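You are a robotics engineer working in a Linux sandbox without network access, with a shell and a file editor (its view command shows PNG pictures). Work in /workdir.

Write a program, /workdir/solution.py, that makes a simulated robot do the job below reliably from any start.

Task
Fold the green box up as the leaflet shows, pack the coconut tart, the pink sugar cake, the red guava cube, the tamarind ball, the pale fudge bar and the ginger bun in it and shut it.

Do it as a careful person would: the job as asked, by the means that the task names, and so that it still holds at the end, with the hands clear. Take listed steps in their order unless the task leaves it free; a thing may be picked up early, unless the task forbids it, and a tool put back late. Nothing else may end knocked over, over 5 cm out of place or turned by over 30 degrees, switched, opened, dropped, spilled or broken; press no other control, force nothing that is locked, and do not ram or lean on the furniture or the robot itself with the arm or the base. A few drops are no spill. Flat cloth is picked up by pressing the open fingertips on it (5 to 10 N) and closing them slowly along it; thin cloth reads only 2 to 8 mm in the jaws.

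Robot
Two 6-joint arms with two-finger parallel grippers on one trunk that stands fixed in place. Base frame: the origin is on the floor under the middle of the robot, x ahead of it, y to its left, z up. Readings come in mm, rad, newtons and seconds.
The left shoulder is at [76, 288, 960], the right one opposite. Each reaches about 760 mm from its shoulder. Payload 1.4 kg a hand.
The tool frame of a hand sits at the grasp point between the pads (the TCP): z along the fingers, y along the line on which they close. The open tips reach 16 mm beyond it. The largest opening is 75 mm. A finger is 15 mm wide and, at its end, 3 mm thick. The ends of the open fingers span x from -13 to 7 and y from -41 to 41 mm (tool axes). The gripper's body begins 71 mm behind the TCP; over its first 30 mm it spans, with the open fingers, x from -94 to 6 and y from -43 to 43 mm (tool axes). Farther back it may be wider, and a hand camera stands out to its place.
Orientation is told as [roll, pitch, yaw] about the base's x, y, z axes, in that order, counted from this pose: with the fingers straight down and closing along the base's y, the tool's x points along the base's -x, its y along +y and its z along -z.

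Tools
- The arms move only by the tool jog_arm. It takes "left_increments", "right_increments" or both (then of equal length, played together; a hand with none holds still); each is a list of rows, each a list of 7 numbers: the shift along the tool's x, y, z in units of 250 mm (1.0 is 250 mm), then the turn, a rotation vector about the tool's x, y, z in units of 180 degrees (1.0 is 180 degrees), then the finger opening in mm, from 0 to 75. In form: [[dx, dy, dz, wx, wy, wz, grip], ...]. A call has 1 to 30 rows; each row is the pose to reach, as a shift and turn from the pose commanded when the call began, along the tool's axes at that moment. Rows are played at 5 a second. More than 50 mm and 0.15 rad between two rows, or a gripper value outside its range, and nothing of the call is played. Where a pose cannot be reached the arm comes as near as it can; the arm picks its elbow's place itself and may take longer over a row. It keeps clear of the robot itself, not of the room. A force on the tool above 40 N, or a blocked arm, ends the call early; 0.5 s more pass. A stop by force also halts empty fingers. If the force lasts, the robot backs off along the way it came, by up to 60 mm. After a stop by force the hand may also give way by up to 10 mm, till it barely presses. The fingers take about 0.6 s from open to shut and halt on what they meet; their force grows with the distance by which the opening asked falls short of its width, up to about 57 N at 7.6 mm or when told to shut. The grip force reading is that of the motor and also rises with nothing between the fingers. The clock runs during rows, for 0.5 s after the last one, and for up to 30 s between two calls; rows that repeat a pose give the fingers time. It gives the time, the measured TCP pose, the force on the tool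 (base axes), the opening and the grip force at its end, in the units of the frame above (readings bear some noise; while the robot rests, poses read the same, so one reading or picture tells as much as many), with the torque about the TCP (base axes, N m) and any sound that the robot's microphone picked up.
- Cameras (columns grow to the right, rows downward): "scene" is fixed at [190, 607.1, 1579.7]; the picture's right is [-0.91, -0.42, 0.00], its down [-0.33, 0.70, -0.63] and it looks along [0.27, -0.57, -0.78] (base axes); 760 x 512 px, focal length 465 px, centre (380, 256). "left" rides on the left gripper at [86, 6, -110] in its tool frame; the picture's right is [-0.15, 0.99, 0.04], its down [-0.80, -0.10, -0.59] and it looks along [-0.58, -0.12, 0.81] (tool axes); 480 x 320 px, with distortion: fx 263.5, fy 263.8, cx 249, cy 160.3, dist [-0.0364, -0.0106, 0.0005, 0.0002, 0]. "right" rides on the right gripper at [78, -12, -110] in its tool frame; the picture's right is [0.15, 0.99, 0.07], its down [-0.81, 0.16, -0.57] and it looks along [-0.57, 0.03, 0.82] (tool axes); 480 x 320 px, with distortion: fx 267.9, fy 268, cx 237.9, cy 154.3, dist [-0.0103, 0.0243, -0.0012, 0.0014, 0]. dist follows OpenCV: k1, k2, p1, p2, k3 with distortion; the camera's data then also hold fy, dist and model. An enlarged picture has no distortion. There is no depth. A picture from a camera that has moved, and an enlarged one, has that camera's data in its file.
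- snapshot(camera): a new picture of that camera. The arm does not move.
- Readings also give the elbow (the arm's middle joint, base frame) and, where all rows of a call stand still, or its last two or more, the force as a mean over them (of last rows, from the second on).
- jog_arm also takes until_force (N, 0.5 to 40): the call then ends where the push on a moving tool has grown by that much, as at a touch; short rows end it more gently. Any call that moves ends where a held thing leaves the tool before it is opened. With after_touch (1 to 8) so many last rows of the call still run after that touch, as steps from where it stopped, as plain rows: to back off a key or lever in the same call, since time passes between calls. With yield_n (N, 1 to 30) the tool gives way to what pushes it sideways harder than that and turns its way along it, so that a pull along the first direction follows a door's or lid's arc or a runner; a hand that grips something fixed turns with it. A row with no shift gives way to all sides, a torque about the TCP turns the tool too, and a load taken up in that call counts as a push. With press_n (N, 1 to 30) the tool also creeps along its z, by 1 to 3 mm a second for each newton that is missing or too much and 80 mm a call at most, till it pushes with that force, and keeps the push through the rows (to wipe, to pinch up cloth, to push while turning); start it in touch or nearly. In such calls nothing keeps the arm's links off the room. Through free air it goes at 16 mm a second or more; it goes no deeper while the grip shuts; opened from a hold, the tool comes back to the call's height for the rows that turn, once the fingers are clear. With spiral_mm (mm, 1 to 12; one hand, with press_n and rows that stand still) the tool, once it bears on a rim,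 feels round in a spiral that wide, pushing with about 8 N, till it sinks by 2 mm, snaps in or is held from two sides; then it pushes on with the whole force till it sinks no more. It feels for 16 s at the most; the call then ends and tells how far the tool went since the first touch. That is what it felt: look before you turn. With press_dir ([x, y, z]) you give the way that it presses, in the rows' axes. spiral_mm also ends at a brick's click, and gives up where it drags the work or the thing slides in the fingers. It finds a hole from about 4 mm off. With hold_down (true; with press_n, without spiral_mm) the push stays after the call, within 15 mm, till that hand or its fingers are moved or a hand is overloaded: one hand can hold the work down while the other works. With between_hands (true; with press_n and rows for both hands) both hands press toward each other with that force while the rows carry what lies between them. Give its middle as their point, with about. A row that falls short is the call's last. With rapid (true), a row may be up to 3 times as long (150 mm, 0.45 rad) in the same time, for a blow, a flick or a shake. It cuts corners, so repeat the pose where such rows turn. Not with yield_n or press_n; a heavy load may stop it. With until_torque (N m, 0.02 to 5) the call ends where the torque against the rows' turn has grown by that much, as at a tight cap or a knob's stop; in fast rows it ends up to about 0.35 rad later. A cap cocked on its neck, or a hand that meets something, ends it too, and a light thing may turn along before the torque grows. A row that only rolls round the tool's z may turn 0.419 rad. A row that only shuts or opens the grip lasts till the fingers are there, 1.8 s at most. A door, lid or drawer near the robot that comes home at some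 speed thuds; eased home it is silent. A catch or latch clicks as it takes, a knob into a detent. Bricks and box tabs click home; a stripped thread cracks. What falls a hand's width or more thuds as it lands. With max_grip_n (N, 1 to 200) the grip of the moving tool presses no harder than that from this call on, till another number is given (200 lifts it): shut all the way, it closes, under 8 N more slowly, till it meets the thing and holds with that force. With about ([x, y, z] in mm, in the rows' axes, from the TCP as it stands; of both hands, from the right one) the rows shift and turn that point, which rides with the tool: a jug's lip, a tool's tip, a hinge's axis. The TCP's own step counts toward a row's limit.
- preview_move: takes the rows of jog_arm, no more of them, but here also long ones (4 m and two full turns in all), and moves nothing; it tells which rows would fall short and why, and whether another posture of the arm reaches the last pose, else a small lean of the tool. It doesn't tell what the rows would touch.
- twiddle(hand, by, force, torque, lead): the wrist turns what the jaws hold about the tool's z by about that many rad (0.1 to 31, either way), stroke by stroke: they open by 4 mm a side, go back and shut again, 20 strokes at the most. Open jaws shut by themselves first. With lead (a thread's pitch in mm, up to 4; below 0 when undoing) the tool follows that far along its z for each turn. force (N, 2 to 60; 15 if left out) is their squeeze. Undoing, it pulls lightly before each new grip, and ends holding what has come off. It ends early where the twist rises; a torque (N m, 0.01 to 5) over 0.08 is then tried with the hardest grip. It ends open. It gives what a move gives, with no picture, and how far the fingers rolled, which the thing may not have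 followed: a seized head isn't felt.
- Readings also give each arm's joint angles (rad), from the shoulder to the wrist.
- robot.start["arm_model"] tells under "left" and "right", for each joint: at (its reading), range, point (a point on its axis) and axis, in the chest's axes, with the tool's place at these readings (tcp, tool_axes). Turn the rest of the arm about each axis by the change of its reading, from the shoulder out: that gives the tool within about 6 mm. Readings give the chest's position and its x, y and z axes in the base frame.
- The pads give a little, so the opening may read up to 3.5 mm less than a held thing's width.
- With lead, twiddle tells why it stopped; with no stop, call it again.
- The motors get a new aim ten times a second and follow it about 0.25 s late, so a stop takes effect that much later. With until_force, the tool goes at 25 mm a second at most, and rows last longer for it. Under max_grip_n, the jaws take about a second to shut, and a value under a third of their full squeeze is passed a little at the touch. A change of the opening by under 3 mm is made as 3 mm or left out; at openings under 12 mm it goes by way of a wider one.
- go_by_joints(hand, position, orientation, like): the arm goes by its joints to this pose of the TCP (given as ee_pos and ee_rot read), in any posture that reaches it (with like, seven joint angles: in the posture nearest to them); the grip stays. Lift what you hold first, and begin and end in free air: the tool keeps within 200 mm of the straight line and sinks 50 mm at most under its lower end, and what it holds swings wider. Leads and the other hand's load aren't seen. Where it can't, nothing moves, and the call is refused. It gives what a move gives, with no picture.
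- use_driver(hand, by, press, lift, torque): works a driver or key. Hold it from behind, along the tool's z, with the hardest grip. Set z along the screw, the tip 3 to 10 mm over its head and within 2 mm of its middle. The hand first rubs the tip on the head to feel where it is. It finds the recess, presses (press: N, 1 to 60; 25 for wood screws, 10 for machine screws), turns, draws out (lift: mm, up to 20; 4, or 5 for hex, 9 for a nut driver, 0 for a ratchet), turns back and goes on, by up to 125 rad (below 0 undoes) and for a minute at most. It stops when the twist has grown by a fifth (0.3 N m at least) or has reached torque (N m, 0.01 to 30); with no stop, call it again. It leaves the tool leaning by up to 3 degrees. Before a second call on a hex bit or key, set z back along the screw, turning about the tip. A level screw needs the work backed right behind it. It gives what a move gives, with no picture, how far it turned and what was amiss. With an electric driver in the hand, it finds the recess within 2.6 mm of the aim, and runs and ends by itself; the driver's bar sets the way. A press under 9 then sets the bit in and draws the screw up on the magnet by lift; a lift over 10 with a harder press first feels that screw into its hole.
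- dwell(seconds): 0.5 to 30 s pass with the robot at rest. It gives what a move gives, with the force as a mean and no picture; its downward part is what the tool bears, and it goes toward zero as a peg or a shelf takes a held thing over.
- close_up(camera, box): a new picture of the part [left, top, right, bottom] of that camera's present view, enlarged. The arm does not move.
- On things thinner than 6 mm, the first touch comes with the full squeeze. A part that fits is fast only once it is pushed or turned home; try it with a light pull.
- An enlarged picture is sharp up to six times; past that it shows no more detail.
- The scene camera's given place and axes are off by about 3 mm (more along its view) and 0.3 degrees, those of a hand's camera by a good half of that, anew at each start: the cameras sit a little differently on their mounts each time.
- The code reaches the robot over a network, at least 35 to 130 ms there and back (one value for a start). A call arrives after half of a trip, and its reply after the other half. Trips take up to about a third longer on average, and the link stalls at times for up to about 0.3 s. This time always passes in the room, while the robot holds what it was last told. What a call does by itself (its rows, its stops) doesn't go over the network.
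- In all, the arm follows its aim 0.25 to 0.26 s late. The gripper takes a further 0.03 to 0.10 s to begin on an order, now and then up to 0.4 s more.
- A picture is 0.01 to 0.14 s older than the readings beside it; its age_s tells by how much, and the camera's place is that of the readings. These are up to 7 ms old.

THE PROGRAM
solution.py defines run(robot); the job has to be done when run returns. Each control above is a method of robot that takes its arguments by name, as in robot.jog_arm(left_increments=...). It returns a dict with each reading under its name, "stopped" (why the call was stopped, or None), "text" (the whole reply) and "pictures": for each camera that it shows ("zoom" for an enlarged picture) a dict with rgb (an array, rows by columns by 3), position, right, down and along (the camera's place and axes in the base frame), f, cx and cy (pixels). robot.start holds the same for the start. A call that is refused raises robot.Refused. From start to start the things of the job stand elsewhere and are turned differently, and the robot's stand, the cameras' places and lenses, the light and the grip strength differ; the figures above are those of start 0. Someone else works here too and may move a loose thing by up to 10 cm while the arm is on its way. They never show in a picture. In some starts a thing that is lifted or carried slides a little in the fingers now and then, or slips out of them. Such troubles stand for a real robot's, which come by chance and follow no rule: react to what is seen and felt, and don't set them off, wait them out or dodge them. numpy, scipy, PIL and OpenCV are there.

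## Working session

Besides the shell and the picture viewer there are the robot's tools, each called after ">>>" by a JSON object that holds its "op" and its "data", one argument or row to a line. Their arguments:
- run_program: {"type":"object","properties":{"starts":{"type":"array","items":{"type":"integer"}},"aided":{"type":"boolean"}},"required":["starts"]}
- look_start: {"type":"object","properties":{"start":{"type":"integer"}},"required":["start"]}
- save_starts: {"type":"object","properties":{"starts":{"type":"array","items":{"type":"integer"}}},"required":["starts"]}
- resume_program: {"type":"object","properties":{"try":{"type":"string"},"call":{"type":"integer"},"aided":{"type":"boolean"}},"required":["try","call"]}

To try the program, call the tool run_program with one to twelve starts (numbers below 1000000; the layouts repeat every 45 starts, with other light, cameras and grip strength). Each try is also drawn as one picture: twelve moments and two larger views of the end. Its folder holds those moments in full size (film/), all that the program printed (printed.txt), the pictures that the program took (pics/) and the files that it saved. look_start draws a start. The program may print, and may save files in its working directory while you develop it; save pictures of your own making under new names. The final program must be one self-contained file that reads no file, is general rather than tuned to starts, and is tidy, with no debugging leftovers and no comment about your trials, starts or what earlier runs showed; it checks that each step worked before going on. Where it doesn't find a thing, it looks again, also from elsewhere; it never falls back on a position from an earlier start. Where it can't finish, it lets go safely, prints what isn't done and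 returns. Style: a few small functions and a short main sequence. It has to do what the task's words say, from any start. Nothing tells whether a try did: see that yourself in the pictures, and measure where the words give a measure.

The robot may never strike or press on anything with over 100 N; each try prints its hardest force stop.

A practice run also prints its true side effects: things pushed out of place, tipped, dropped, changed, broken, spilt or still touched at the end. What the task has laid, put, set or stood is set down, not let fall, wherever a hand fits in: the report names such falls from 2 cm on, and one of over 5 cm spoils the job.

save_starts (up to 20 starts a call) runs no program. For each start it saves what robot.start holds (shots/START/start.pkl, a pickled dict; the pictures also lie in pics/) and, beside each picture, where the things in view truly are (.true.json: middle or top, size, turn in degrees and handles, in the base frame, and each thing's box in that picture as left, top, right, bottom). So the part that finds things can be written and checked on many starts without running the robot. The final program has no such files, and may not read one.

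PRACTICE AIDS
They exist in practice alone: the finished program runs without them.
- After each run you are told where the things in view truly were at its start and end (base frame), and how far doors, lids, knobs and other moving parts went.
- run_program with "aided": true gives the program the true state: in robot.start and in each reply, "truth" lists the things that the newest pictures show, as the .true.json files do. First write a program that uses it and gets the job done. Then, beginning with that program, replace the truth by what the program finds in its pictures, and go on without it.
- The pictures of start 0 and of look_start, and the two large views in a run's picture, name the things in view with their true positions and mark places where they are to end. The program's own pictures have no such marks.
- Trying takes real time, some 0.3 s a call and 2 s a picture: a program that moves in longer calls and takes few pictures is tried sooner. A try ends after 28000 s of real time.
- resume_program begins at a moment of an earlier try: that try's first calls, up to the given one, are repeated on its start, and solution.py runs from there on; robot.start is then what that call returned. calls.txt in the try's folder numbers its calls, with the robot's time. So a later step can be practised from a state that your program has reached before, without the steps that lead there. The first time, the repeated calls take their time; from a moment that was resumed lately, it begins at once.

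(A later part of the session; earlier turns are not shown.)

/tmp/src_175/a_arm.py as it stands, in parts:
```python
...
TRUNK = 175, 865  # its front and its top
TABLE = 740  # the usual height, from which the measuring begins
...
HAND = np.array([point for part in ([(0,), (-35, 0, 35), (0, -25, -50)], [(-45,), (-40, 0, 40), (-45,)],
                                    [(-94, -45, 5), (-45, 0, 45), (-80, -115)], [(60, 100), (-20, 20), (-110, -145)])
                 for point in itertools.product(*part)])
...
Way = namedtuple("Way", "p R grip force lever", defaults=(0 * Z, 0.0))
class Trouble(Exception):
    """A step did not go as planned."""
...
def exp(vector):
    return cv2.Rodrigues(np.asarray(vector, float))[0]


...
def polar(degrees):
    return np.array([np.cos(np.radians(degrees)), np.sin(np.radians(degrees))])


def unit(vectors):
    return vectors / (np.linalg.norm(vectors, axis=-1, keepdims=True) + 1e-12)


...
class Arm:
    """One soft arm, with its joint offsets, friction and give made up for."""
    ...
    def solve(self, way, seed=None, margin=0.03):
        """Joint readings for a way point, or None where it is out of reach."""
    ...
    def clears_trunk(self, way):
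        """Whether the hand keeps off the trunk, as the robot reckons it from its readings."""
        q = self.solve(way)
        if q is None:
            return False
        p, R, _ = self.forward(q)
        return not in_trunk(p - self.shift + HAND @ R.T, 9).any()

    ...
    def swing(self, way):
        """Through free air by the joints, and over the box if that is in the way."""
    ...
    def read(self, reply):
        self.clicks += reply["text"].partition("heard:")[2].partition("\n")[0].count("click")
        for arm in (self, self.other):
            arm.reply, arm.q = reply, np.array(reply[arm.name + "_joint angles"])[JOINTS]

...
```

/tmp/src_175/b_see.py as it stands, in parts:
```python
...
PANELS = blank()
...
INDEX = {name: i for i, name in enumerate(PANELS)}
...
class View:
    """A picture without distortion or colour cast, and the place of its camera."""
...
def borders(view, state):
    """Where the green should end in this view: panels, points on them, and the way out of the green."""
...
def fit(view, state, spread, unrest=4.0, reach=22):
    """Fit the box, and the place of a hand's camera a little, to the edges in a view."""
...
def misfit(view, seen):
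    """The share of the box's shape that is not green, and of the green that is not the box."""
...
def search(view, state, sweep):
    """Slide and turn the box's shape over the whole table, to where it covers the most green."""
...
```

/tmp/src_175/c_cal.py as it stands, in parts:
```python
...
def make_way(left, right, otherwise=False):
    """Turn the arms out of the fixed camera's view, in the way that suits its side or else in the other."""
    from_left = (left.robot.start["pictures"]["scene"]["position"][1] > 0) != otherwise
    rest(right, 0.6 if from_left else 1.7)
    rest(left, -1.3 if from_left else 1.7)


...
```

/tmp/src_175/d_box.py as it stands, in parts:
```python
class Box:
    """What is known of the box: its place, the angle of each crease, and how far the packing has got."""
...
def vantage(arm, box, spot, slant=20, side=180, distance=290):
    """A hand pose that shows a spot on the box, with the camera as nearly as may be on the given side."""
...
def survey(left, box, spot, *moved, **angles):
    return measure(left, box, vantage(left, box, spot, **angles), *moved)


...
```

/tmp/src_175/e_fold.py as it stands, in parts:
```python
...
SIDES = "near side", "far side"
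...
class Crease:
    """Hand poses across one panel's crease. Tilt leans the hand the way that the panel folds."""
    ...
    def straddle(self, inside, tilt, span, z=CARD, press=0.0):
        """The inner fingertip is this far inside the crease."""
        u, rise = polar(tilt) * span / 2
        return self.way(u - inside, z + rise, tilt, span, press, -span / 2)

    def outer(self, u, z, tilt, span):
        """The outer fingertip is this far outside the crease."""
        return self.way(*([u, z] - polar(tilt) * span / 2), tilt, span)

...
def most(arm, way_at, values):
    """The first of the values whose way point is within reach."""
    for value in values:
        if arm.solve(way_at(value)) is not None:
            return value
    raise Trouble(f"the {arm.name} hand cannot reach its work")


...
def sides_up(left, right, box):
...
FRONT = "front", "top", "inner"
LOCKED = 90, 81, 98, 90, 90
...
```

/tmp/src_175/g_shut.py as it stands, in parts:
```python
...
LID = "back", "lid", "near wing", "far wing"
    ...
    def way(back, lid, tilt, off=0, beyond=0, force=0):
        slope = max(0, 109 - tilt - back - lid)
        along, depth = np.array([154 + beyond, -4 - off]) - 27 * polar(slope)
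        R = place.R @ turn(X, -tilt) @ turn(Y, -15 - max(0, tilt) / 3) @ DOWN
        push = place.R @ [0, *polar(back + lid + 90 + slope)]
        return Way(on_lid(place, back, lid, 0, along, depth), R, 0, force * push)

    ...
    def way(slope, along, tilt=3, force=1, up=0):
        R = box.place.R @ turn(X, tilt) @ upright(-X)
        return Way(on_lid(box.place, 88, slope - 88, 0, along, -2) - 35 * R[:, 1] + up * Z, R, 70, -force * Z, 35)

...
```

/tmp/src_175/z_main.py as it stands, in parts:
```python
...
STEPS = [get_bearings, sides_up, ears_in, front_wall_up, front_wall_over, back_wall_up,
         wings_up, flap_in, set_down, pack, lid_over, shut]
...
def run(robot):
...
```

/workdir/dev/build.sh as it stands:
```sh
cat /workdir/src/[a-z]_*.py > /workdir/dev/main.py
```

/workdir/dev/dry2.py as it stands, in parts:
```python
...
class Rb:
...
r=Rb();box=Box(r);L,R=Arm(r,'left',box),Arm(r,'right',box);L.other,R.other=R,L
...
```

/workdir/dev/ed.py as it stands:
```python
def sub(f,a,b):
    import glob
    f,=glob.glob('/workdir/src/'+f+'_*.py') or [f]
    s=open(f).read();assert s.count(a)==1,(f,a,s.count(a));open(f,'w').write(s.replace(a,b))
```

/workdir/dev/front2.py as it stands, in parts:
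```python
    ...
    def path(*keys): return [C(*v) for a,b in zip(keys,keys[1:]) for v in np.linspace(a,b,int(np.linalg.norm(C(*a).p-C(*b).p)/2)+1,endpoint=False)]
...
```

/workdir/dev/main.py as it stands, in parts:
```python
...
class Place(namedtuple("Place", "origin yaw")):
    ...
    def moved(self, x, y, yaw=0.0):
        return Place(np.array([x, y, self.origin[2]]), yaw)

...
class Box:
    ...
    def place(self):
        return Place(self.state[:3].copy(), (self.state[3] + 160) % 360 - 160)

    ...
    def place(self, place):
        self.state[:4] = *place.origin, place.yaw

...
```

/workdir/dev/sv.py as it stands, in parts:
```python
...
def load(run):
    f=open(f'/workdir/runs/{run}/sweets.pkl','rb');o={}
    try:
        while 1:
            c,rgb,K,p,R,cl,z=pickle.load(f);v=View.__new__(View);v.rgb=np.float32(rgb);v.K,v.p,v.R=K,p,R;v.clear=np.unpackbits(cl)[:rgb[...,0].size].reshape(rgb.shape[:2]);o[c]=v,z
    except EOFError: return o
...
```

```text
truly, at the end (base frame, mm): green box middle [414.0, 217.0, 737.0], turned 67.0 degrees; coconut tart middle [409.0, 148.0, 748.0], turned -55.0 degrees; green box inside top [412.0, 217.0, 738.0], turned 67.0 degrees; pink sugar cake middle [427.0, 208.0, 751.0], turned -58.0 degrees; red guava cube middle [390.0, 287.0, 751.0], turned -59.0 degrees; tamarind ball middle [450.0, 258.0, 753.0], turned -35.0 degrees; pale fudge bar middle [347.0, 176.0, 749.0], turned 119.0 degrees; ginger bun middle [370.0, 236.0, 750.0], turned -147.0 degrees; green box right back ear middle [373.0, 323.0, 758.0], turned to 89.5 degrees (shut 90.0, open 0.0); green box back wall middle [338.0, 248.0, 759.0], turned to 89.2 degrees (shut 90.0, open 0.0); green box right lid wing middle [450.0, 313.0, 760.0], turned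 to 87.5 degrees (shut 90.0, open 0.0); green box right side middle [455.0, 315.0, 759.0], turned to 89.9 degrees (shut 90.0, open 0.0); green box lid middle [408.0, 219.0, 777.0], turned to 93.4 degrees (shut 90.0, open 0.0); green box left back ear middle [311.0, 170.0, 759.0], turned to 92.4 degrees (shut 90.0, open 0.0); baking tray middle [425.0, -198.0, 739.0], turned 2.0 degrees; green box wall top middle [486.0, 187.0, 781.0], turned to 80.8 degrees (shut 90.0, open 0.0)
truly, parts that move: green box left front ear turns from 90 (shut) to 0 (open) degrees: 0 at the start, -2.3 to 149.1 on the way, 89.5 at the end; green box front wall turns from 90 (shut) to 0 (open) degrees: -0 at the start, -3 to 91.3 on the way, 89.4 at the end; green box wall top turns from 90 (shut) to 0 (open) degrees: -0 at the start, -0.1 to 98.2 on the way, 80.8 at the end; green box left side turns from 90 (shut) to 0 (open) degrees: 0 at the start, 0 to 136 on the way, 89.6 at the end; green box inner wall turns from 90 (shut) to 0 (open) degrees: 0 at the start, 0 to 109.7 on the way, 98.1 at the end; green box left back ear turns from 90 (shut) to 0 (open) degrees: 0 at the start, -2.4 to 148.5 on the way, 92.4 at the end; green box back wall turns from 90 (shut) to 0 (open) degrees: -0 at the start, -0.8 to 90.5 on the way, 89.2 at the end; green box right front ear turns from 90 (shut) to 0 (open) degrees: 0 at the start, -27.8 to 149.8 on the way, 89.6 at the end
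The box is folded, packed and shut.
```

```bash
cd /workdir; for s in 38 40 42 43; do echo $s $(ls runs/175_start$s/pics | grep png | tail -14); done; cat > dev/pm2.py <<'EOF'
import sys,glob,cv2,numpy as np
cols,w=int(sys.argv[1]),int(sys.argv[2]);ims=[]
for n in sys.argv[3:]:
    if 'start' in n: run=n;fs=sorted(glob.glob(f'/workdir/runs/{run}/pics/*.png'));continue
    f=fs[int(n)] if n[0]=='-' else glob.glob(f'/workdir/runs/{run}/pics/{int(n):03d}_*.png')[-1]
    im=cv2.resize(cv2.imread(f),(w,w*2//3),interpolation=cv2.INTER_AREA);cv2.putText(im,run[9:]+' '+f.split('/')[-1][:-4],(3,14),0,.5,(0,0,255),1);ims.append(im)
while len(ims)%cols: ims.append(ims[0]*0)
cv2.imwrite('/tmp/m.png',np.vstack([np.hstack(ims[i:i+cols]) for i in range(0,len(ims),cols)]))
EOF
python dev/pm2.py 2 640 175_start43 -1 -2 175_start42 -1 -2
```

```text
38 143_zoom.png 145_left.png 147_left.png 156_scene.png 157_zoom.png 159_left.png 161_left.png 170_scene.png 171_zoom.png 173_left.png 175_left.png 184_scene.png 185_zoom.png 187_left.png
40 292_left.png 305_scene.png 306_zoom.png 308_left.png 310_left.png 312_left.png 328_scene.png 329_zoom.png 331_left.png 333_left.png 335_left.png 352_scene.png 353_zoom.png 355_left.png
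42 677_zoom.png 679_left.png 682_left.png 690_scene.png 691_zoom.png 693_left.png 696_left.png 704_scene.png 705_zoom.png 707_left.png 710_left.png 718_scene.png 719_zoom.png 721_left.png
43 100_left.png 103_left.png 105_left.png 107_left.png 112_scene.png 115_scene.png 121_scene.png 124_scene.png 129_scene.png 132_scene.png 137_scene.png 140_scene.png 145_scene.png 148_scene.png
```

View /tmp/m.png

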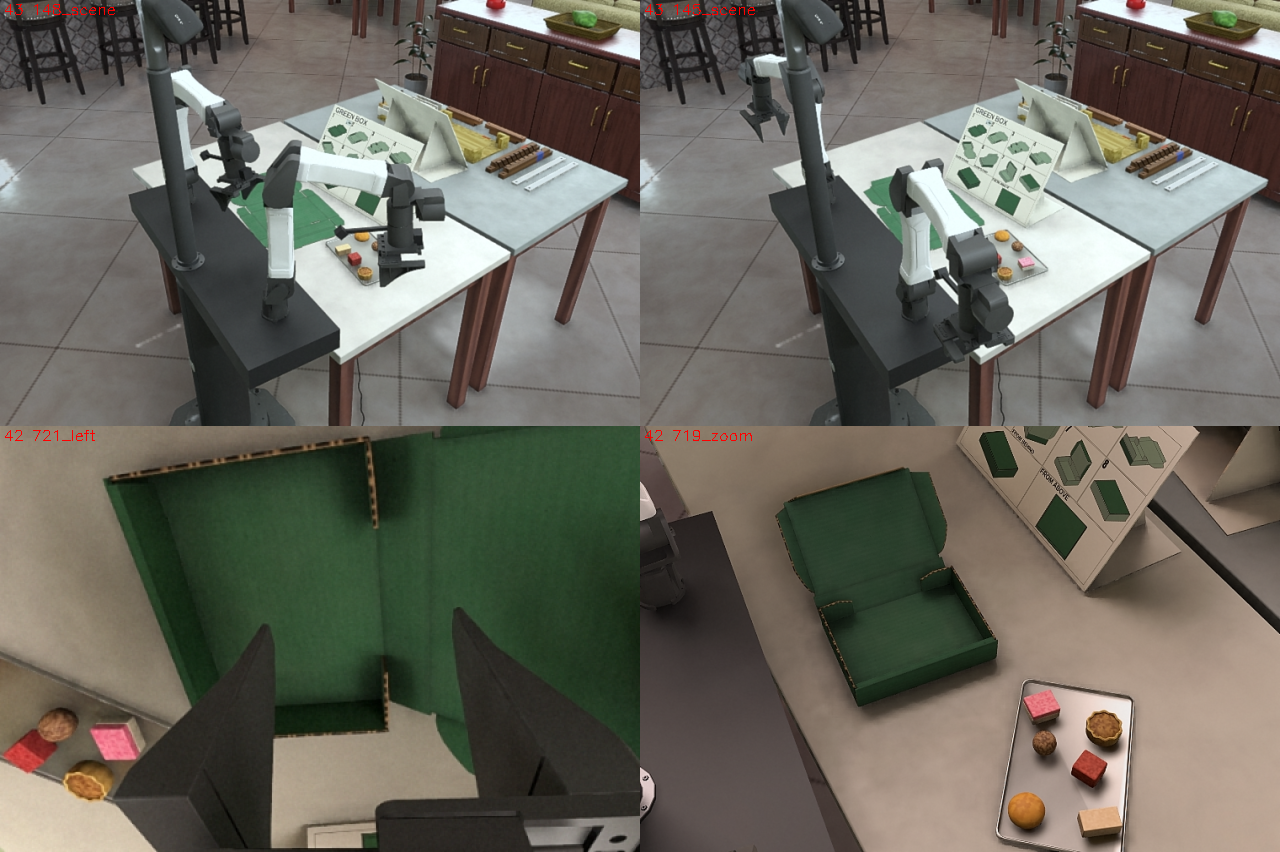

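```bash
cd /workdir && python - <<'EOF'
import glob,json,re
P={}
for f in glob.glob('runs/*/pics/000_scene.json')+glob.glob('shots/*/pics/000_scene.json'):
    s=int(re.search(r'(?:start|shots/)(\d+)',f)[1]);P[s]=[round(v) for v in json.load(open(f))['position']]
import pickle;pickle.dump(P,open('/tmp/cams.pkl','wb'))
print(len(P),' '.join('%d:%d,%d,%d'%(s,*p) for s,p in sorted(P.items(),key=lambda t:(t[1][1]>0,t[1][0]))))
EOF
ls runs/175_start42/pics | grep png | tail -28 | head -8; ls runs/175_start43/pics | grep scene.png; cat dev/dry3.py; python dev/pm2.py 3 420 175_start42 -25 -24 -23 175_start43 0 4 112 175_start38 -1 175_start40 -2 -4
```

```text
76 43:-415,-1260,1867 168:-322,-595,1568 123:-255,-419,1370 23:-11,-785,1973 41:38,-73,1781 51:103,-458,1736 31:110,-532,1641 42:128,-544,1725 40:158,-651,1710 100:168,-603,1648 26:278,-636,1641 65:294,-628,1624 91:-648,1067,1877 6:-285,1066,1564 46:-124,752,1375 3:-116,1039,1499 44:-114,1758,2096 53:-91,888,1712 39:-53,714,1418 1:-51,794,1407 33:-17,1010,1389 64:-14,1116,1532 21:-9,922,1419 30:19,668,1334 13:50,658,1549 15:57,785,1390 70:60,995,1491 35:68,813,1396 18:75,856,1351 99:75,612,1496 73:76,841,1890 95:86,833,1348 9:90,569,1543 93:91,696,1466 102:94,655,1414 5:96,839,1346 57:98,566,1464 10:106,491,1564 78:119,944,1534 8:123,518,1697 98:136,720,1521 29:143,730,1446 96:146,640,1715 36:152,644,1522 101:152,566,1411 103:173,820,1448 32:174,670,1324 17:177,1084,1786 94:178,651,1558 19:182,827,1417 4:183,820,1363 77:185,630,1391 0:190,607,1580 24:190,879,1504 25:195,758,1884 16:197,163,1827 92:197,754,1858 50:201,772,1498 28:211,652,1632 62:215,778,1601 115:224,717,1347 90:225,604,1534 48:228,794,1411 20:240,883,1363 37:241,672,1711 97:244,769,1472 22:244,734,1512 7:259,845,1443 14:274,986,1389 34:284,736,1367 2:286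,500,1587 38:289,655,1432 12:320,583,1565 27:362,628,1576 11:412,579,1489 162:434,733,1465
593_left.png
604_left.png
621_left.png
630_left.png
643_left.png
648_scene.png
649_zoom.png
651_left.png
000_scene.png
004_scene.png
008_scene.png
015_scene.png
019_scene.png
112_scene.png
115_scene.png
121_scene.png
124_scene.png
129_scene.png
132_scene.png
137_scene.png
140_scene.png
145_scene.png
148_scene.png
import sys;sys.path.insert(0,'/workdir/dev')
import main,pickle,traceback
from main import *
BODY=np.array([(x,y,z) for x in(-94,6) for y in(-43,43) for z in(-71,-101)]+[(x,y,z) for x in(66,106) for y in(-20,20) for z in(-100,-130)]+[(-90,y,-47) for y in(-26,26)])-TIP
class Rb:
    Refused=KeyError
    start=pickle.load(open(f'/workdir/shots/{sys.argv[1]}/start.pkl','rb'))
    def __getattr__(s,n): return lambda **k:s.start
def play(s,path,options,others=None):
    if others:
        for a,b in zip(path,others): play(s,[a],{});play(s.other,[b],{})
        return
    s.aim,s.way=path[-1];s.q=s.command=s.aim;s.clicks=2;return
    where='>'.join([f'{f.name}:{f.lineno}' for f in traceback.extract_stack() if 'main' in f.filename and f.lineno>260][-2:]);rec['n']+=1
    po,Ro=s.other.pose();wo=po+Ro@([-44,0,-166]-TIP);bo=po+BODY@Ro.T
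    for q,way in path:
        p,R,_=s.forward(q+s.offset);w=p+R@([-44,0,-166]-TIP);b=p+BODY@R.T
        for k,v in(('wrists',np.linalg.norm(w-wo)),('z',b[:,2].min()-box.state[2]),('hands',np.linalg.norm(b[:,None]-bo,axis=2).min()),('plate',min(np.linalg.norm(np.maximum(0,b[:,::2]-[165,850]),axis=1).min(),np.linalg.norm(np.maximum(0,w[::2]-[165,850]))-45))): rec[k]=min(rec.get(k,(1e9,)),(round(v),where))
    s.aim,s.way=path[-1];s.q=s.command=s.aim;s.clicks=2
Arm.play=play;Arm.squeeze=2
Arm.width=property(lambda s:9 if any(f.name in('back_wall_up','lock_tabs') for f in traceback.extract_stack()) else 60 if traceback.extract_stack()[-2].name=='stroke' else 40 if any(f.name=='pack' for f in traceback.extract_stack()) else 2.5)
def cal(arm,state,ways):
    for w in itertools.islice(ways,20): arm.swing(w)
main.calibrate=cal;Box.look=lambda *a,**k:None
Rb.start['pictures']['zoom']=Rb.start['pictures']['scene']
r=Rb();box=Box(r);L,R=Arm(r,'left',box),Arm(r,'right',box);L.other,R.other=R,L
import json
T={}
for c in('scene','left','right'): T.update({t['name']:Sweet(t['name'],np.array(t['centre']),t['yaw'],True) for t in json.load(open(f'/workdir/shots/{sys.argv[1]}/pics/000_{c}.true.json'))['things'] if t['name'] in KINDS})
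main.sweets_in=lambda v,z:list(T.values())
_put=main.put
def put(R,way):
    s=min(T.values(),key=lambda s:apart(s.p,R.taken_at.p));T[s.name]=s._replace(p=way.p);_put(R,way)
main.put=put
main.packed=lambda l,b:(survey(l,b,(8,8),slant=5,side=100,distance=335),rest(l,.8),(sum(inside(b,s) for s in T.values()),np.array([(s.p-b.place.origin)@b.place.R for s in T.values() if inside(b,s)]*400).reshape(-1,3)))[2]

dice=np.random.default_rng(int(sys.argv[2]))
def cal(arm,state,ways):
    arm.offset=dice.normal(size=6)*[.007,.011,.011,.055,.022,.055];arm.shift=dice.normal(size=3)*[8,6,3]
    for w in itertools.islice(ways,4): arm.swing(w)

_n=[0]
def lidlook(s,k):
    if k.get('choices'):
        _n[0]+=len(k['choices'])==4
        for n,a in zip(LID,LID_POSES[[0,1,1,3,3][_n[0]]]): s[n]=a
def look(s,*a,**k):
    lidlook(s,k)
    if not np.allclose(s.state[:4],getattr(s,'was',0)): s.state[[0,1,3]]+=dice.normal(size=3)*[4,4,1.2]
    s.was=s.state[:4].copy()
    if s['near side']>60 and s['front']<80: s['near side']=dice.uniform(78,86)
    if 60<s['back']+s['lid']<100: s['back'],s['lid']=dice.uniform(44,52),dice.uniform(22,42)
main.calibrate=cal;Box.look=look
for st in STEPS:
    try: st(L,R,box)
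    except Trouble as e: print(*sys.argv[1:],st.__name__,e,[f'{f.name}:{f.lineno}' for f in traceback.extract_tb(e.__traceback__)][1:4],(L.offset*1000)[[3,5]].round(),(R.offset*1000)[[3,5]].round(),box.state[:4].round());break
```

View /tmp/m.png

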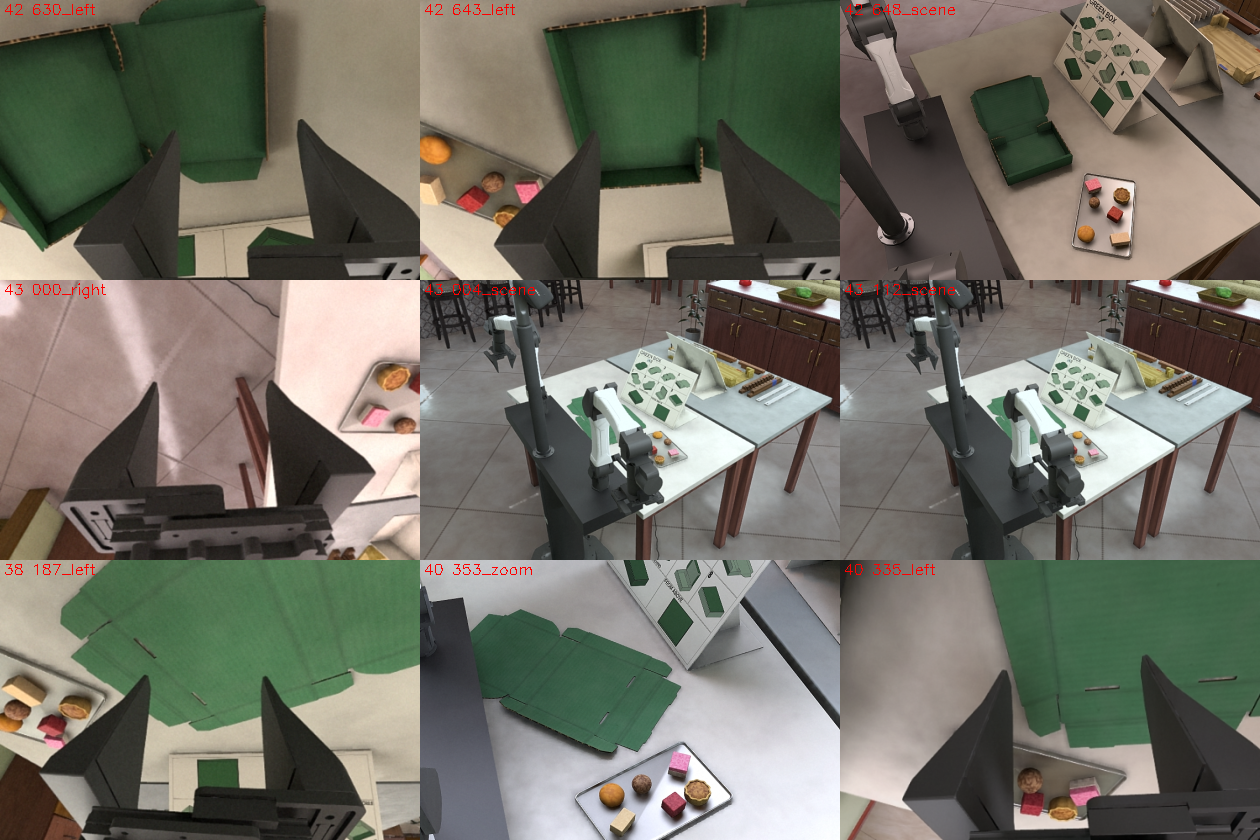

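```bash
cd /workdir/dev && cat > /tmp/e.py <<'EOF'
from ed import sub
sub('a', '''    def forward(self, q):
        """Fingertip place, tool axes and Jacobian at these joint angles."""
        R, shift''', '''    def chain(self, q):
        """The joints' points and axes, fingertip place and tool axes at these joint angles."""
        R, shift''')
sub('a', '''        p = R @ self.tip + shift
        return p, R @ self.tool, np.vstack(''', '''        return points, axes, R @ self.tip + shift, R @ self.tool

    def forward(self, q):
        """Fingertip place, tool axes and Jacobian."""
        points, axes, p, R = self.chain(q)
        return p, R, np.vstack(''')
sub('c', '''def rest(arm, swivel=0.0):
    """Draw the arm back above its base, turned away from the other one by `swivel` rad."""
    q = [swivel * np.sign(arm.points[0, 1] * arm.axes[0, 2]), 0, 1.75, 1.25, 1.57, 0]
    arm.swing(Way(*arm.forward(q + arm.offset)[:2], arm.way.grip))
''', '''def parked(arm, swivel, stoop=0.0):
    """Joint angles with the hand raised, and the arm turned away from the other one by `swivel` rad."""
    outward = np.sign(arm.points[0, 1] * arm.axes[0, 2])
    return arm.offset + [swivel * outward, stoop, 1.75 - 1.5 * stoop, 1.25 + 0.5 * stoop, 1.57, 0]


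def rest(arm, *posture):
    arm.swing(Way(*arm.forward(parked(arm, *posture))[:2], arm.way.grip))


def hidden(arm, posture, spots):
    """The share of the spots that the parked arm hides from the fixed camera."""
    eye = np.array(arm.robot.start["pictures"]["scene"]["position"])
    points, _, tip, _ = arm.chain(parked(arm, *posture))
    links = np.vstack([np.linspace(a, b, 8) for a, b in zip(points, points[1:] + [tip])])
    return np.mean(np.linalg.norm(np.cross(unit(spots - eye)[:, None], links - eye), axis=2).min(1) < 55)
''')
EOF
PYTHONPATH=. python /tmp/e.py && sh build.sh && cat > occ.py <<'EOF'
import sys;sys.argv[1:]=['3']
exec(open('/workdir/dev/dry2.py').read().split("for st in STEPS:")[0])
P=pickle.load(open('/tmp/cams.pkl','rb'))
spots=np.array(list(itertools.product(range(240,561,40),range(-40,521,40),[TABLE])))
C={L:[(-1.3,0),(1.7,0),(2.3,0),(1.7,.7),(1.0,.7),(-.9,.7)],R:[(.6,0),(1.7,0),(2.3,0),(.7,.7),(1.7,.7)]}
for a in C: print(a.range[0],[a.forward(parked(a,*c))[0].round() for c in C[a]])
for s,p in sorted(P.items(),key=lambda t:(t[1][1]>0,t[1][0])):
    r.start['pictures']['scene']['position']=p
    h=[[round(100*hidden(a,c,spots)) for c in C[a]] for a in C];k=int(p[1]<0)
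    if h[0][k]+h[1][k]>14 or k: print(s,p,h[0][k]+h[1][k],h)
import glob
for run,n,t in(('38',185,(487,-33,747.5,19)),('40',353,(382,220,746.5,47))):
  for nn in n-1,n:
    f=glob.glob(f'/workdir/runs/175_start{run}/pics/{nn}_*.png')[0];pic=json.load(open(f[:-3]+'json'));pic['rgb']=cv2.imread(f)[...,::-1]
    if 'dist' in pic: pic['dist']=np.array(pic['dist'])
    v=View(pic,True);flat=np.zeros(len(PANELS));s=fit(v,search(v,np.r_[0,0,TABLE,0,flat],180),np.r_[30,30,20,10,flat],reach=10 if nn<n else 22);print(f[-22:],(s.state[:4]-t).round(1),round(s.support,2))
EOF
python occ.py
```

```text
[-2.58309  3.01942] [array([130.,  46., 979.]), array([ 26., 561., 979.]), array([-115.,  497.,  979.]), array([   7.,  710., 1003.]), array([ 283.,  647., 1003.]), array([ 317.,  -24., 1003.])]
[-2.58309  3.01942] [array([ 278., -449.,  979.]), array([  26., -561.,  979.]), array([-115., -497.,  979.]), array([ 376., -566., 1003.]), array([   7., -710., 1003.])]
43 [-415, -1260, 1867] 70 [[16, 0, 0, 0, 0, 12], [59, 70, 46, 28, 15]]
168 [-322, -595, 1568] 21 [[31, 0, 0, 0, 0, 6], [19, 21, 26, 0, 0]]
123 [-255, -419, 1370] 2 [[31, 0, 0, 0, 0, 1], [1, 2, 4, 0, 0]]
23 [-11, -785, 1973] 0 [[10, 0, 0, 0, 0, 38], [6, 0, 0, 0, 0]]
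41 [38, -73, 1781] 0 [[20, 0, 0, 0, 0, 51], [0, 0, 0, 0, 0]]
51 [103, -458, 1736] 0 [[5, 0, 0, 0, 0, 52], [0, 0, 0, 0, 0]]
31 [110, -532, 1641] 0 [[6, 0, 0, 0, 0, 34], [1, 0, 0, 0, 0]]
42 [128, -544, 1725] 0 [[4, 0, 0, 0, 0, 45], [0, 0, 0, 0, 0]]
40 [158, -651, 1710] 0 [[0, 0, 0, 0, 0, 36], [4, 0, 0, 0, 0]]
100 [168, -603, 1648] 0 [[0, 0, 0, 0, 0, 37], [2, 0, 0, 0, 0]]
26 [278, -636, 1641] 0 [[0, 0, 0, 0, 0, 38], [1, 0, 0, 0, 0]]
65 [294, -628, 1624] 0 [[0, 0, 0, 0, 0, 36], [1, 0, 0, 0, 0]]
91 [-648, 1067, 1877] 16 [[16, 68, 24, 65, 36, 16], [0, 0, 0, 0, 0]]
t38/pics/184_scene.png [-5.2  5.   3.  -0.2] 0.92
rt38/pics/185_zoom.png [-5.4  5.8  4.1 -0.2] 0.93
t40/pics/352_scene.png [ 1.7  6.2 -2.6 -0.3] 0.59
rt40/pics/353_zoom.png [-0.6 -0.2  3.7 -0.3] 0.61
```

```bash
cd /workdir/dev && cat > /tmp/e.py <<'EOF'
from ed import sub
sub('c', '''    return np.mean(np.linalg.norm(np.cross(unit(spots - eye)[:, None], links - eye), axis=2).min(1) < 55)
''', '''    gaps = np.linalg.norm(np.cross(unit(spots - eye)[:, None], links - eye), axis=2).min(1)
    return np.interp(gaps, [40, 100], [1, 0]).mean()
''')
sub('c', '''def hidden(arm, posture, spots):
    """The share of the spots that the parked arm hides from the fixed camera."""
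''', '''def hidden(arm, posture):
    """The share of the workplace that the parked arm hides from the fixed camera."""
    spots = np.array(list(itertools.product(range(240, 600, 40), range(-40, 560, 40), [TABLE])))
''')
sub('c', '''def make_way(left, right, otherwise=False):
    """Turn the arms out of the fixed camera's view, in the way that suits its side or else in the other."""
    from_left = (left.robot.start["pictures"]["scene"]["position"][1] > 0) != otherwise
    rest(right, 0.6 if from_left else 1.7)
    rest(left, -1.3 if from_left else 1.7)
''', '''def make_way(left, right, rank=0):
    """Park the arms out of the fixed camera's view, in the best way or in the next best."""
    pairs = itertools.product([(-1.3, 0), (1.7, 0)], [(0.6, 0), (1.7, 0), (0.7, 0.7), (1.7, 0.7)])
    pair = sorted(pairs, key=lambda pair: hidden(left, pair[0]) + hidden(right, pair[1]) + 0.02 * sum(pair[1]))[rank]
    rest(right, *pair[1])
    rest(left, *pair[0])
''')
sub('c', '''    for otherwise in False, True:
        make_way(left, right, otherwise)
''', '''    for rank in range(4):
        make_way(left, right, rank)
''')
sub('c', "seen.support > 0.55:", "seen.support > 0.55 - 0.04 * rank:")
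EOF
PYTHONPATH=. python /tmp/e.py && sh build.sh && cat > dry6.py <<'EOF'
import sys;A=sys.argv[1:];sys.argv[1:]=['3']
exec(open('/workdir/dev/dry2.py').read().split("for st in STEPS:")[0])
import glob,re
B={}
for f in glob.glob('/workdir/shots/*/pics/000_*.true.json'):
    for t in json.load(open(f))['things']:
        if t['name']=='green box': B[int(f.split('/')[3])]=(*t['centre'],t['yaw'])
B.update({28:(340,138,747,39),32:(343,-8,746,3),33:(312,288,741,-33),35:(377,209,742,28),36:(384,104,732,1),37:(428,214,749,-26),38:(487,-33,749,19),39:(467,214,742,14),40:(376,213,748,46),41:(353,186,739,23),42:(352,337,741,-9),43:(381,201,742,-3),44:(401,140,737,-5)})
for s in 29,30,31,34: st=pickle.load(open(f'/workdir/runs/170_start{s}/sides_up.pkl','rb'))[2].state;B[s]=tuple(st[:4])
pickle.dump(B,open('/tmp/boxes.pkl','wb'))
def play(s,path,options,others=None):
    fs=[];f=sys._getframe(1)
    while f: fs.append(f.f_code.co_name);f=f.f_back
    for q,way in path:
        p,R,_=s.forward(q);h=p-s.shift+HAND@R.T;m=(h[:,::2]-TRUNK).max(1).min()
        if m<rec['m'][0]: rec['m']=(round(m),*fs[:3])
    for n in 'drag','stroke':
        if n in fs and n not in rec['did'][-1:]: rec['did'].append(n)
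    s.aim,s.way=path[-1];s.q=s.command=s.aim
Arm.play=play
Arm.width=property(lambda s:60 if sys._getframe(1).f_code.co_name=='stroke' else 2.5)
_f=main.fold_up
main.fold_up=lambda a,b,n,*k:(rec['did'].append(n[:4]),_f(a,b,n,*k))
dice=np.random.default_rng(int(A[0]))
for s,b in sorted(B.items()):
    if A[1:] and str(s) not in A[1:]: continue
    box.state[:]=0;box.state[:4]=b;rec=dict(m=(99,),did=[])
    if int(A[0]): L.offset=dice.normal(size=6)*[.007,.011,.011,.055,.022,.055];L.shift=dice.normal(size=3)*[8,6,3];box.state[:3]+=L.shift
    rest(L,1)
    try: sides_up(L,R,box);e=''
    except Trouble as x: e=str(x)+str([f'{f.name}:{f.lineno}' for f in traceback.extract_tb(x.__traceback__)][1:4])
    did=[d for d in rec['did'] if d!='stroke']
    if e or rec['m'][0]<15 or not int(A[0]) and did!=['near','far ']: print(s,np.round(b)[[0,1,3]],rec['m'],*did,e)
EOF
time python dry6.py 0
```

```text
0 [428.  93.  19.] (11, 'go', 'catch', 'fold_up') near far  
3 [376. 155.   4.] (8, 'go', 'settle', 'catch') drag near far  
4 [378. 124.  30.] (14, 'go', 'settle', 'catch') far  near 
6 [412. 267.   8.] (8, 'go', 'settle', 'catch') near far  
7 [317. 155. -27.] (18, 'go', 'settle', 'catch') far  near 
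9 [392. 101.  13.] (5, 'go', 'grip', 'catch') drag near far  
13 [425. 213.  41.] (11, 'go', 'grip', 'catch') near far  
15 [369. 193.  10.] (18, 'go', 'settle', 'catch') far  near 
21 [346. 320.  16.] (14, 'go', 'settle', 'catch') far  near 
22 [424. 180.  37.] (7, 'go', 'grip', 'catch') near far  
23 [381.  77.  21.] (5, 'go', 'settle', 'catch') drag near far  
24 [361. 290. -13.] (14, 'go', 'settle', 'catch') far  near 
25 [474. 180. 169.] (14, 'go', 'settle', 'catch') far  near 
26 [378. 143.  -7.] (12, 'go', 'settle', 'catch') drag near far  
28 [340 138  39] (14, 'go', 'settle', 'catch') far  near 
29 [301. 132.   0.] (14, 'go', 'settle', 'catch') far  near 
30 [359.   8.  43.] (14, 'go', 'settle', 'catch') far  near 
31 [397. 260.   5.] (7, 'go', 'settle', 'catch') drag near far  
32 [343  -8   3] (13, 'go', 'settle', 'catch') drag near far  
33 [312 288 -33] (14, 'go', 'settle', 'catch') far  near 
34 [422.  18. -13.] (11, 'go', 'catch', 'fold_up') drag near far  
35 [377 209  28] (14, 'go', 'settle', 'catch') far  near 
36 [384 104   1] (12, 'go', 'settle', 'catch') drag near far  
38 [487 -33  19] (94, 'swing', 'rest', '<module>') near the left hand cannot reach its work['sides_up:943', '<lambda>:23', 'fold_up:855']
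40 [376 213  46] (-23, 'go', 'catch', 'fold_up') near far  
41 [353 186  23] (14, 'go', 'settle', 'catch') far  near 
42 [352 337  -9] (14, 'go', 'settle', 'catch') far  near 
43 [381 201  -3] (14, 'go', 'settle', 'catch') far  near 
44 [401 140  -5] (13, 'go', 'settle', 'catch') drag near far  
real	0m42.776s
user	0m41.451s
sys	0m1.976s
```

```bash
cd /workdir/dev && cat > /tmp/e.py <<'EOF'
from ed import sub
sub('a', "def clears_trunk(self, way):", "def clears_trunk(self, way, margin=9):")
sub('a', "HAND @ R.T, 9).any()", "HAND @ R.T, margin).any()")
sub('e', '''    crease = Crease(box.place, name)
    return crease.outer(55, 0, 0, 0).p[0] > 242 and arm.solve(crease.outer(70, 40, -8, 55), margin=0.08) is not None
''', '''    """Whether a panel can be raised where the box lies. It cannot where that has failed twice."""
    crease = Crease(box.place, name)
    ways = crease.outer(70, 40, -8, 55), crease.straddle(55, 0, 75, z=105), crease.straddle(35, -6, 75, z=45)
    leaning = crease.outer(55, 8, -25, 55)
    return (box.failures < 2 and crease.outer(55, 0, 0, 0).p[0] > 242
            and all(arm.solve(way, margin=0.08) is not None for way in ways)
            and (arm.solve(leaning) is None or arm.clears_trunk(leaning, -3)))
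''')
sub('d', "        self.seen = self.state.copy()\n        self.sweets", "        self.seen, self.failures = self.state.copy(), 0\n        self.sweets")
sub('z', "    for _ in range(tries):", "    for box.failures in range(tries):")
EOF
PYTHONPATH=. python /tmp/e.py && sh build.sh && sed -i "s/if e or rec\['m'\]\[0\]<15 or not int(A\[0\]) and did!=\['near','far '\]/if e or rec['m'][0]<0 or s in(38,40,0,27,39)/" dry6.py && (python dry6.py 0 > /tmp/d0.txt & python dry6.py 1 > /tmp/d1.txt; wait); cat /tmp/d0.txt /tmp/d1.txt; cd ..; for r in runs/170_start* runs/156_start* runs/151_start*; do sed -n '/STEP set_down/,/STEP pack/p' $r/log.txt | grep look | cut -c1-110; done
```

```text
0 [428.  93.  19.] (11, 'go', 'catch', 'fold_up') near far  
27 [456.  75. -29.] (24, 'go', 'carry', 'fold_up') near far  
38 [487 -33  19] (6, 'go', 'settle', 'catch') drag near far  
39 [467 214  14] (50, 'go', 'fold_up', '<lambda>') near far  
40 [376 213  46] (14, 'go', 'settle', 'catch') far  near 
0 [428.  93.  19.] (13, 'go', 'grip', 'catch') near far  
9 [392. 101.  13.] (-2, 'go', 'catch', 'fold_up') drag near far  
27 [456.  75. -29.] (22, 'go', 'carry', 'fold_up') near far  
38 [487 -33  19] (3, 'go', 'catch', 'fold_up') drag near far  
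39 [467 214  14] (61, 'go', 'settle', 'catch') near far  
40 [376 213  46] (-17, 'go', 'catch', 'fold_up') near far  
632 look [368. 167.   1.] err [ 2.7  0.  -0.5] sup 0.67 {'back': (34, 37)} 
746 look [371. 165.   1.] err [-1.3 -0.8  0.1] sup 0.50 {'back': (33, 36)} 
596 look [364. 168.   0.] err [4.1 1.3 0.2] sup 0.71 {'back': (35, 38)} 
658 look [364. 167.   1.] err [ 0.3  2.1 -0.5] sup 0.68 {'back': (36, 37)} 
598 look [361. 169.   0.] err [2.6 1.  0. ] sup 0.82 {'back': (35, 36)} 
682 look [369. 161.   1.] err [ 2.   0.7 -0.1] sup 0.64 {'back': (37, 38)} 
573 look [368. 165.   1.] err [-3.8 -2.1 -0.3] sup 0.81 {'back': (37, 37)} 
567 look [368. 166.   0.] err [-0.6  1.   0.4] sup 0.71 {'back': (41, 38)} 
639 look [366. 167.  -0.] err [-0.3  2.1 -0. ] sup 0.70 {'back': (36, 37)} 
711 look [365. 170.   0.] err [1.4 0.5 0. ] sup 0.73 {'back': (35, 35)} 
659 look [364. 168.   0.] err [0.2 1.  0.1] sup 0.74 {'back': (37, 37)} 
727 look [366. 167.   0.] err [1.8 0.6 0.4] sup 0.70 {'back': (35, 36)} 
568 look [368. 167.   1.] err [-2.9  1.6  0.3] sup 0.53 {'back': (35, 38)} 
588 look [364. 166.   0.] err [3.3 1.9 0.2] sup 0.63 {'back': (36, 37)} 
557 look [366. 163.   1.] err [-1.5 -4.9 -0.4] sup 0.78 {'back': (36, 34)} 
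585 look [370. 168.   1.] err [1.1 1.7 0.1] sup 0.64 {'back': (37, 36)} 
550 look [363. 167.   1.] err [-5.9  1.1 -0.3] sup 0.79 {'back': (33, 38)} 
558 look [369. 167.   1.] err [-2.1  0.4 -0.3] sup 0.68 {'back': (37, 37)} 
577 look [369. 167.   1.] err [-2.  -0.4 -0.1] sup 0.63 {'back': (38, 37)} 
696 look [368. 167.   0.] err [ 2.1 -1.  -0.8] sup 0.77 {'back': (35, 36)} 
572 look [367. 168.   1.] err [-4.9  0.8 -0.1] sup 0.77 {'back': (37, 38)} 
600 look [363. 168.   1.] err [-1.1  1.6  0.5] sup 0.69 {'back': (31, 37)} 
575 look [371. 167.   0.] err [ 4.2 -2.1 -0.6] sup 0.70 {'back': (35, 36)} 
```

```bash
cd /workdir/dev && cat > /tmp/e.py <<'EOF'
from ed import sub
sub('e', '''    leaning = crease.outer(55, 8, -25, 55)
''', '''    leaning = crease.outer(55, 8, -25, 55), crease.outer(35, 0, -25, 13)
''')
sub('e', "and (arm.solve(leaning) is None or arm.clears_trunk(leaning, -3)))", "and all(arm.solve(way) is None or arm.clears_trunk(way, 0) for way in leaning))")
sub('e', '''    survey(left, box, (0, 20), "back")
''', '''    box["back"] = 37
    survey(left, box, (0, 80), "back")
''')
EOF
PYTHONPATH=. python /tmp/e.py && sh build.sh && sed -i "s/ or s in(38,40,0,27,39)/ or did.count('drag')>1 or s==40/" dry6.py && ( (python dry6.py 0; python dry6.py 2; python dry6.py 4) > /tmp/d0.txt & (python dry6.py 1; python dry6.py 3; python dry6.py 5) > /tmp/d1.txt; wait); cat /tmp/d0.txt /tmp/d1.txt; cat lk.py
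```

```text
40 [376 213  46] (14, 'go', 'settle', 'catch') far  near 
0 [428.  93.  19.] (-3, 'go', 'release', 'bring') near far  
22 [424. 180.  37.] (-15, 'go', 'settle', 'catch') drag near far  
38 [487 -33  19] (-1, 'go', 'settle', 'catch') drag near far  
40 [376 213  46] (91, 'swing', 'measure', 'survey') far  the left hand cannot reach [449. 334. 803.]['sides_up:948', '<lambda>:23', 'fold_up:864']
3 [376. 155.   4.] (-7, 'go', 'settle', 'catch') drag near far  
15 [369. 193.  10.] (-2, 'go', 'settle', 'catch') far  near 
23 [381.  77.  21.] (-11, 'go', 'catch', 'fold_up') drag near far  
40 [376 213  46] (92, 'swing', 'measure', 'survey') far  the left hand cannot reach [479. 327. 808.]['sides_up:948', '<lambda>:23', 'fold_up:864']
9 [392. 101.  13.] (-2, 'go', 'catch', 'fold_up') drag near far  
40 [376 213  46] (9, 'go', 'settle', 'catch') far  near 
32 [343  -8   3] (-8, 'go', 'settle', 'catch') drag near far  
40 [376 213  46] (5, 'go', 'settle', 'catch') far  near 
9 [392. 101.  13.] (-4, 'go', 'settle', 'catch') drag near far  
35 [377 209  28] (-12, 'go', 'settle', 'catch') far  near 
40 [376 213  46] (92, 'swing', 'measure', 'survey') far  the left hand cannot reach [459. 313. 801.]['sides_up:948', '<lambda>:23', 'fold_up:864']
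import sys;sys.path.insert(0,'/workdir/dev')
import main,pickle,glob
from main import *
cv2.setNumThreads(1)
np.set_printoptions(linewidth=200,suppress=True,precision=1)
def looks(pat):
    for f in sorted(glob.glob('/workdir/runs/%s/looks.pkl'%pat)):
        with open(f,'rb') as h:
            while 1:
                try: call,step,moved,prior,t,pic,p,R,clear=pickle.load(h)
                except EOFError: break
                v=View(pic,bool(p[2]>1400));v.p,v.R=p,R;v.clear=np.unpackbits(clear).reshape(v.clear.shape)
                yield f.split('/')[3],call,step,moved,prior,t,v
def diff(a,t):
    d=a-t;d[3]=(d[3]+90)%180-90;return d
```

```bash
cd /workdir/dev && sed -n 864p main.py; sed -i 's/\[1:4\])$/[3:6])+str(L.aim.round(2))/' dry6.py; python dry6.py 2 40; cat > /tmp/t.py <<'EOF'
import sys;sys.argv[1:]=['0','99']
exec(open('/workdir/dev/dry6.py').read())
for k in range(8):
    box.state[:]=0;box.state[:4]=B[40];rec=dict(m=(99,),did=[])
    L.offset=dice.normal(size=6)*[.007,.011,.011,.055,.022,.055];L.shift=dice.normal(size=3)*[8,6,3];box.state[:3]+=L.shift;rest(L,1)
    try: _f(L,box,'far side',154,86,box.place.moved(393,280))
    except Trouble as x: print(x,[f'{f.name}:{f.line}' for f in traceback.extract_tb(x.__traceback__)][2:3],L.aim.round(2),L.offset.round(2))
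print(L.range)
EOF
cp /tmp/t.py t.py; python t.py
```

```text
            radius = catch(arm, crease, box[name])
40 [376 213  46] (86, 'swing', 'measure', 'survey') far  the left hand cannot reach [456. 332. 808.]['fold_up:864', 'catch:833', 'swing:202'][ 0.1   0.56  1.59  1.14  1.53 -0.73]
the left hand cannot reach [453. 324. 806.] ['catch:arm.swing(crease.outer(edge + 20, top + 35, tilt, 55))'] [ 0.11  0.56  1.58  1.13  1.58 -0.6 ] [-0.01 -0.01  0.   -0.13 -0.   -0.07]
the left hand cannot reach [470. 333. 811.] ['catch:arm.swing(crease.outer(edge + 20, top + 35, tilt, 55))'] [ 0.11  0.55  1.57  0.92  1.6  -0.75] [-0.   -0.    0.01  0.08 -0.03  0.08]
[[-2.58309  3.01942]
 [-1.53589  2.05949]
 [ 0.03491  3.05433]
 [-1.53589  1.53589]
 [ 0.03491  3.10669]
 [-2.05949  2.05949]]
```

```bash
cd /workdir/dev && cat > /tmp/e.py <<'EOF'
from ed import sub
sub('e', '''    leaning = crease.outer(55, 8, -25, 55), crease.outer(35, 0, -25, 13)
''', '')
sub('e', '''for way in ways)
            and all(arm.solve(way) is None or arm.clears_trunk(way, 0) for way in leaning))''', "for way in ways))")
sub('e', '''def catch(arm, crease, rest):
    """Take a raised panel by its faces. Gives the radius at which it is held."""
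    edge, top = crease.width * polar(rest)
    tilt = most(arm, lambda t: crease.outer(edge + 20, 4, t - 3, 50), range(int(np.clip(rest - 60, -25, 0)), 10, 3))
''', '''def catching_tilt(arm, crease, rest):
    """The lean nearest to that of a raised panel with which the hand gets to its edge."""
    edge, top = crease.width * polar(rest)
    for tilt in range(int(np.clip(rest - 60, -25, 0)), 10, 3):
        beyond = crease.outer(edge + 20, 4, tilt - 3, 50), crease.outer(edge + 20, top + 35, tilt, 55)
        beside = crease.outer(edge + 16, 8, tilt, 55), crease.outer(edge - 4, 0, tilt, 22)
        if all(arm.solve(way) is not None for way in beyond) and all(arm.clears_trunk(way, -2) for way in beside):
            return tilt
    raise Trouble(f"the {arm.name} hand cannot reach the panel")


def catch(arm, crease, rest):
    """Take a raised panel by its faces. Gives the radius at which it is held."""
    (edge, top), tilt = crease.width * polar(rest), catching_tilt(arm, crease, rest)
''')
EOF
PYTHONPATH=. python /tmp/e.py && sh build.sh && sed -i "s/rec\['m'\]\[0\]<0/rec['m'][0]<-4/" dry6.py && ( (python dry6.py 0; python dry6.py 2; python dry6.py 4) > /tmp/d0.txt & (python dry6.py 1; python dry6.py 3; python dry6.py 5) > /tmp/d1.txt; wait); cat /tmp/d0.txt /tmp/d1.txt
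```

```text
40 [376 213  46] (-1, 'go', 'catch', 'fold_up') near far  
40 [376 213  46] (12, 'go', 'settle', 'catch') far  near 
40 [376 213  46] (1, 'go', 'stroke', 'fold_up') near far  
40 [376 213  46] (0, 'go', 'catch', 'fold_up') near far  
40 [376 213  46] (-3, 'go', 'catch', 'fold_up') near far  
40 [376 213  46] (-1, 'go', 'catch', 'fold_up') near far  
```

```bash
cd /workdir/dev && cat > t.py <<'EOF'
import sys;sys.argv[1:]=['3']
exec(open('/workdir/dev/dry2.py').read().split("main.calibrate=cal;")[0])
import json,glob
Rb.start['pictures']['zoom']=Rb.start['pictures']['scene']
r=Rb();box=Box(r);L,R=Arm(r,'left',box),Arm(r,'right',box);L.other,R.other=R,L
def pic(run,n):
    f=glob.glob(f'/workdir/runs/175_start{run}/pics/{n:03d}_*.png')[0];p=json.load(open(f[:-3]+'json'));p['rgb']=cv2.imread(f)[...,::-1]
    if 'dist' in p: p['dist']=np.array(p['dist'])
    return p
flat=np.zeros(len(PANELS));v=View(pic(42,4),True);s=fit(v,search(v,np.r_[0,0,TABLE,0,flat],180),np.r_[30,30,20,10,flat],reach=10);print(s.state[:4],s.support)
box.state[:4]=365,170,s.state[2],0
for n,a in zip(FRONT+SIDES+LID+('flap',),LOCKED+(37,0,53,53,98)): box[n]=a
for n in PANELS:
    if n.endswith(' ear'): box[n]=88
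st=box.state.copy()
spread = np.r_[10, 10, 0, 4, 0.3 + 1.5 * (np.abs(st[4:]) > 5)];spread[4+INDEX['back']]=12
for n in 649,643,651:
  v=View(pic(42,n),n==649)
  if n!=649:
    f=fit(v,good,0*good,unrest=30,reach=50);print('cam',f.shake.round(),f.support);v.p,v.R=v.p+f.shake[:3],exp(f.shake[3:]/200)@v.R
  for b in 37,18,0:
    g=st.copy();g[4+INDEX['back']]=b;f=fit(v,g,spread);print(n,b,f.state[[0,1,3,4+INDEX['back']]].round(),round(f.support,2),round(misfit(v,f),3))
    if n==649 and b==37: good=f.state
rec=dict(n=0)
for spot in (0,20),(0,80):
    w=vantage(L,box,spot);v.p,v.R=w.p+w.R@L.eye,w.R@L.eye_axes;o,*_=borders(v,st);print(spot,{n:int((o==i).sum()) for n,i in INDEX.items() if (o==i).any()})
EOF
python t.py
```

```text
[350.05533725 338.13028763 756.52341783  -9.11558765] 0.9336283185840708
649 37 [370. 170.   0.  35.] 0.73 0.071
649 18 [370. 170.   0.  35.] 0.73 0.071
649 0 [370. 170.   0.  35.] 0.73 0.071
cam [-5.  2. 18.  2.  3. -1.] 0.5693430656934306
643 37 [367. 170.   0.  33.] 0.54 0.092
643 18 [364. 170.   0.  17.] 0.44 0.059
643 0 [365. 169.   0.  -1.] 0.42 0.059
cam [ 4.  4. 19. -3.  6. -2.] 0.475
651 37 [369. 172.   0.  38.] 0.49 0.154
651 18 [369. 172.   0.  37.] 0.49 0.154
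651 0 [369. 171.   0.  -1.] 0.41 0.101
(0, 20) {'front': 37, 'top': 35, 'inner': 4, 'back': 6, 'lid': 3, 'flap': 3, 'near side': 5, 'near front ear': 7, 'near back ear': 10, 'far side': 24, 'far front ear': 6, 'far back ear': 18, 'far wing': 23}
(0, 80) {'base': 7, 'front': 36, 'top': 60, 'inner': 30, 'back': 7, 'lid': 26, 'flap': 50, 'near side': 25, 'near front ear': 11, 'near back ear': 12, 'far side': 29, 'far front ear': 5, 'far back ear': 21, 'far wing': 22}
```

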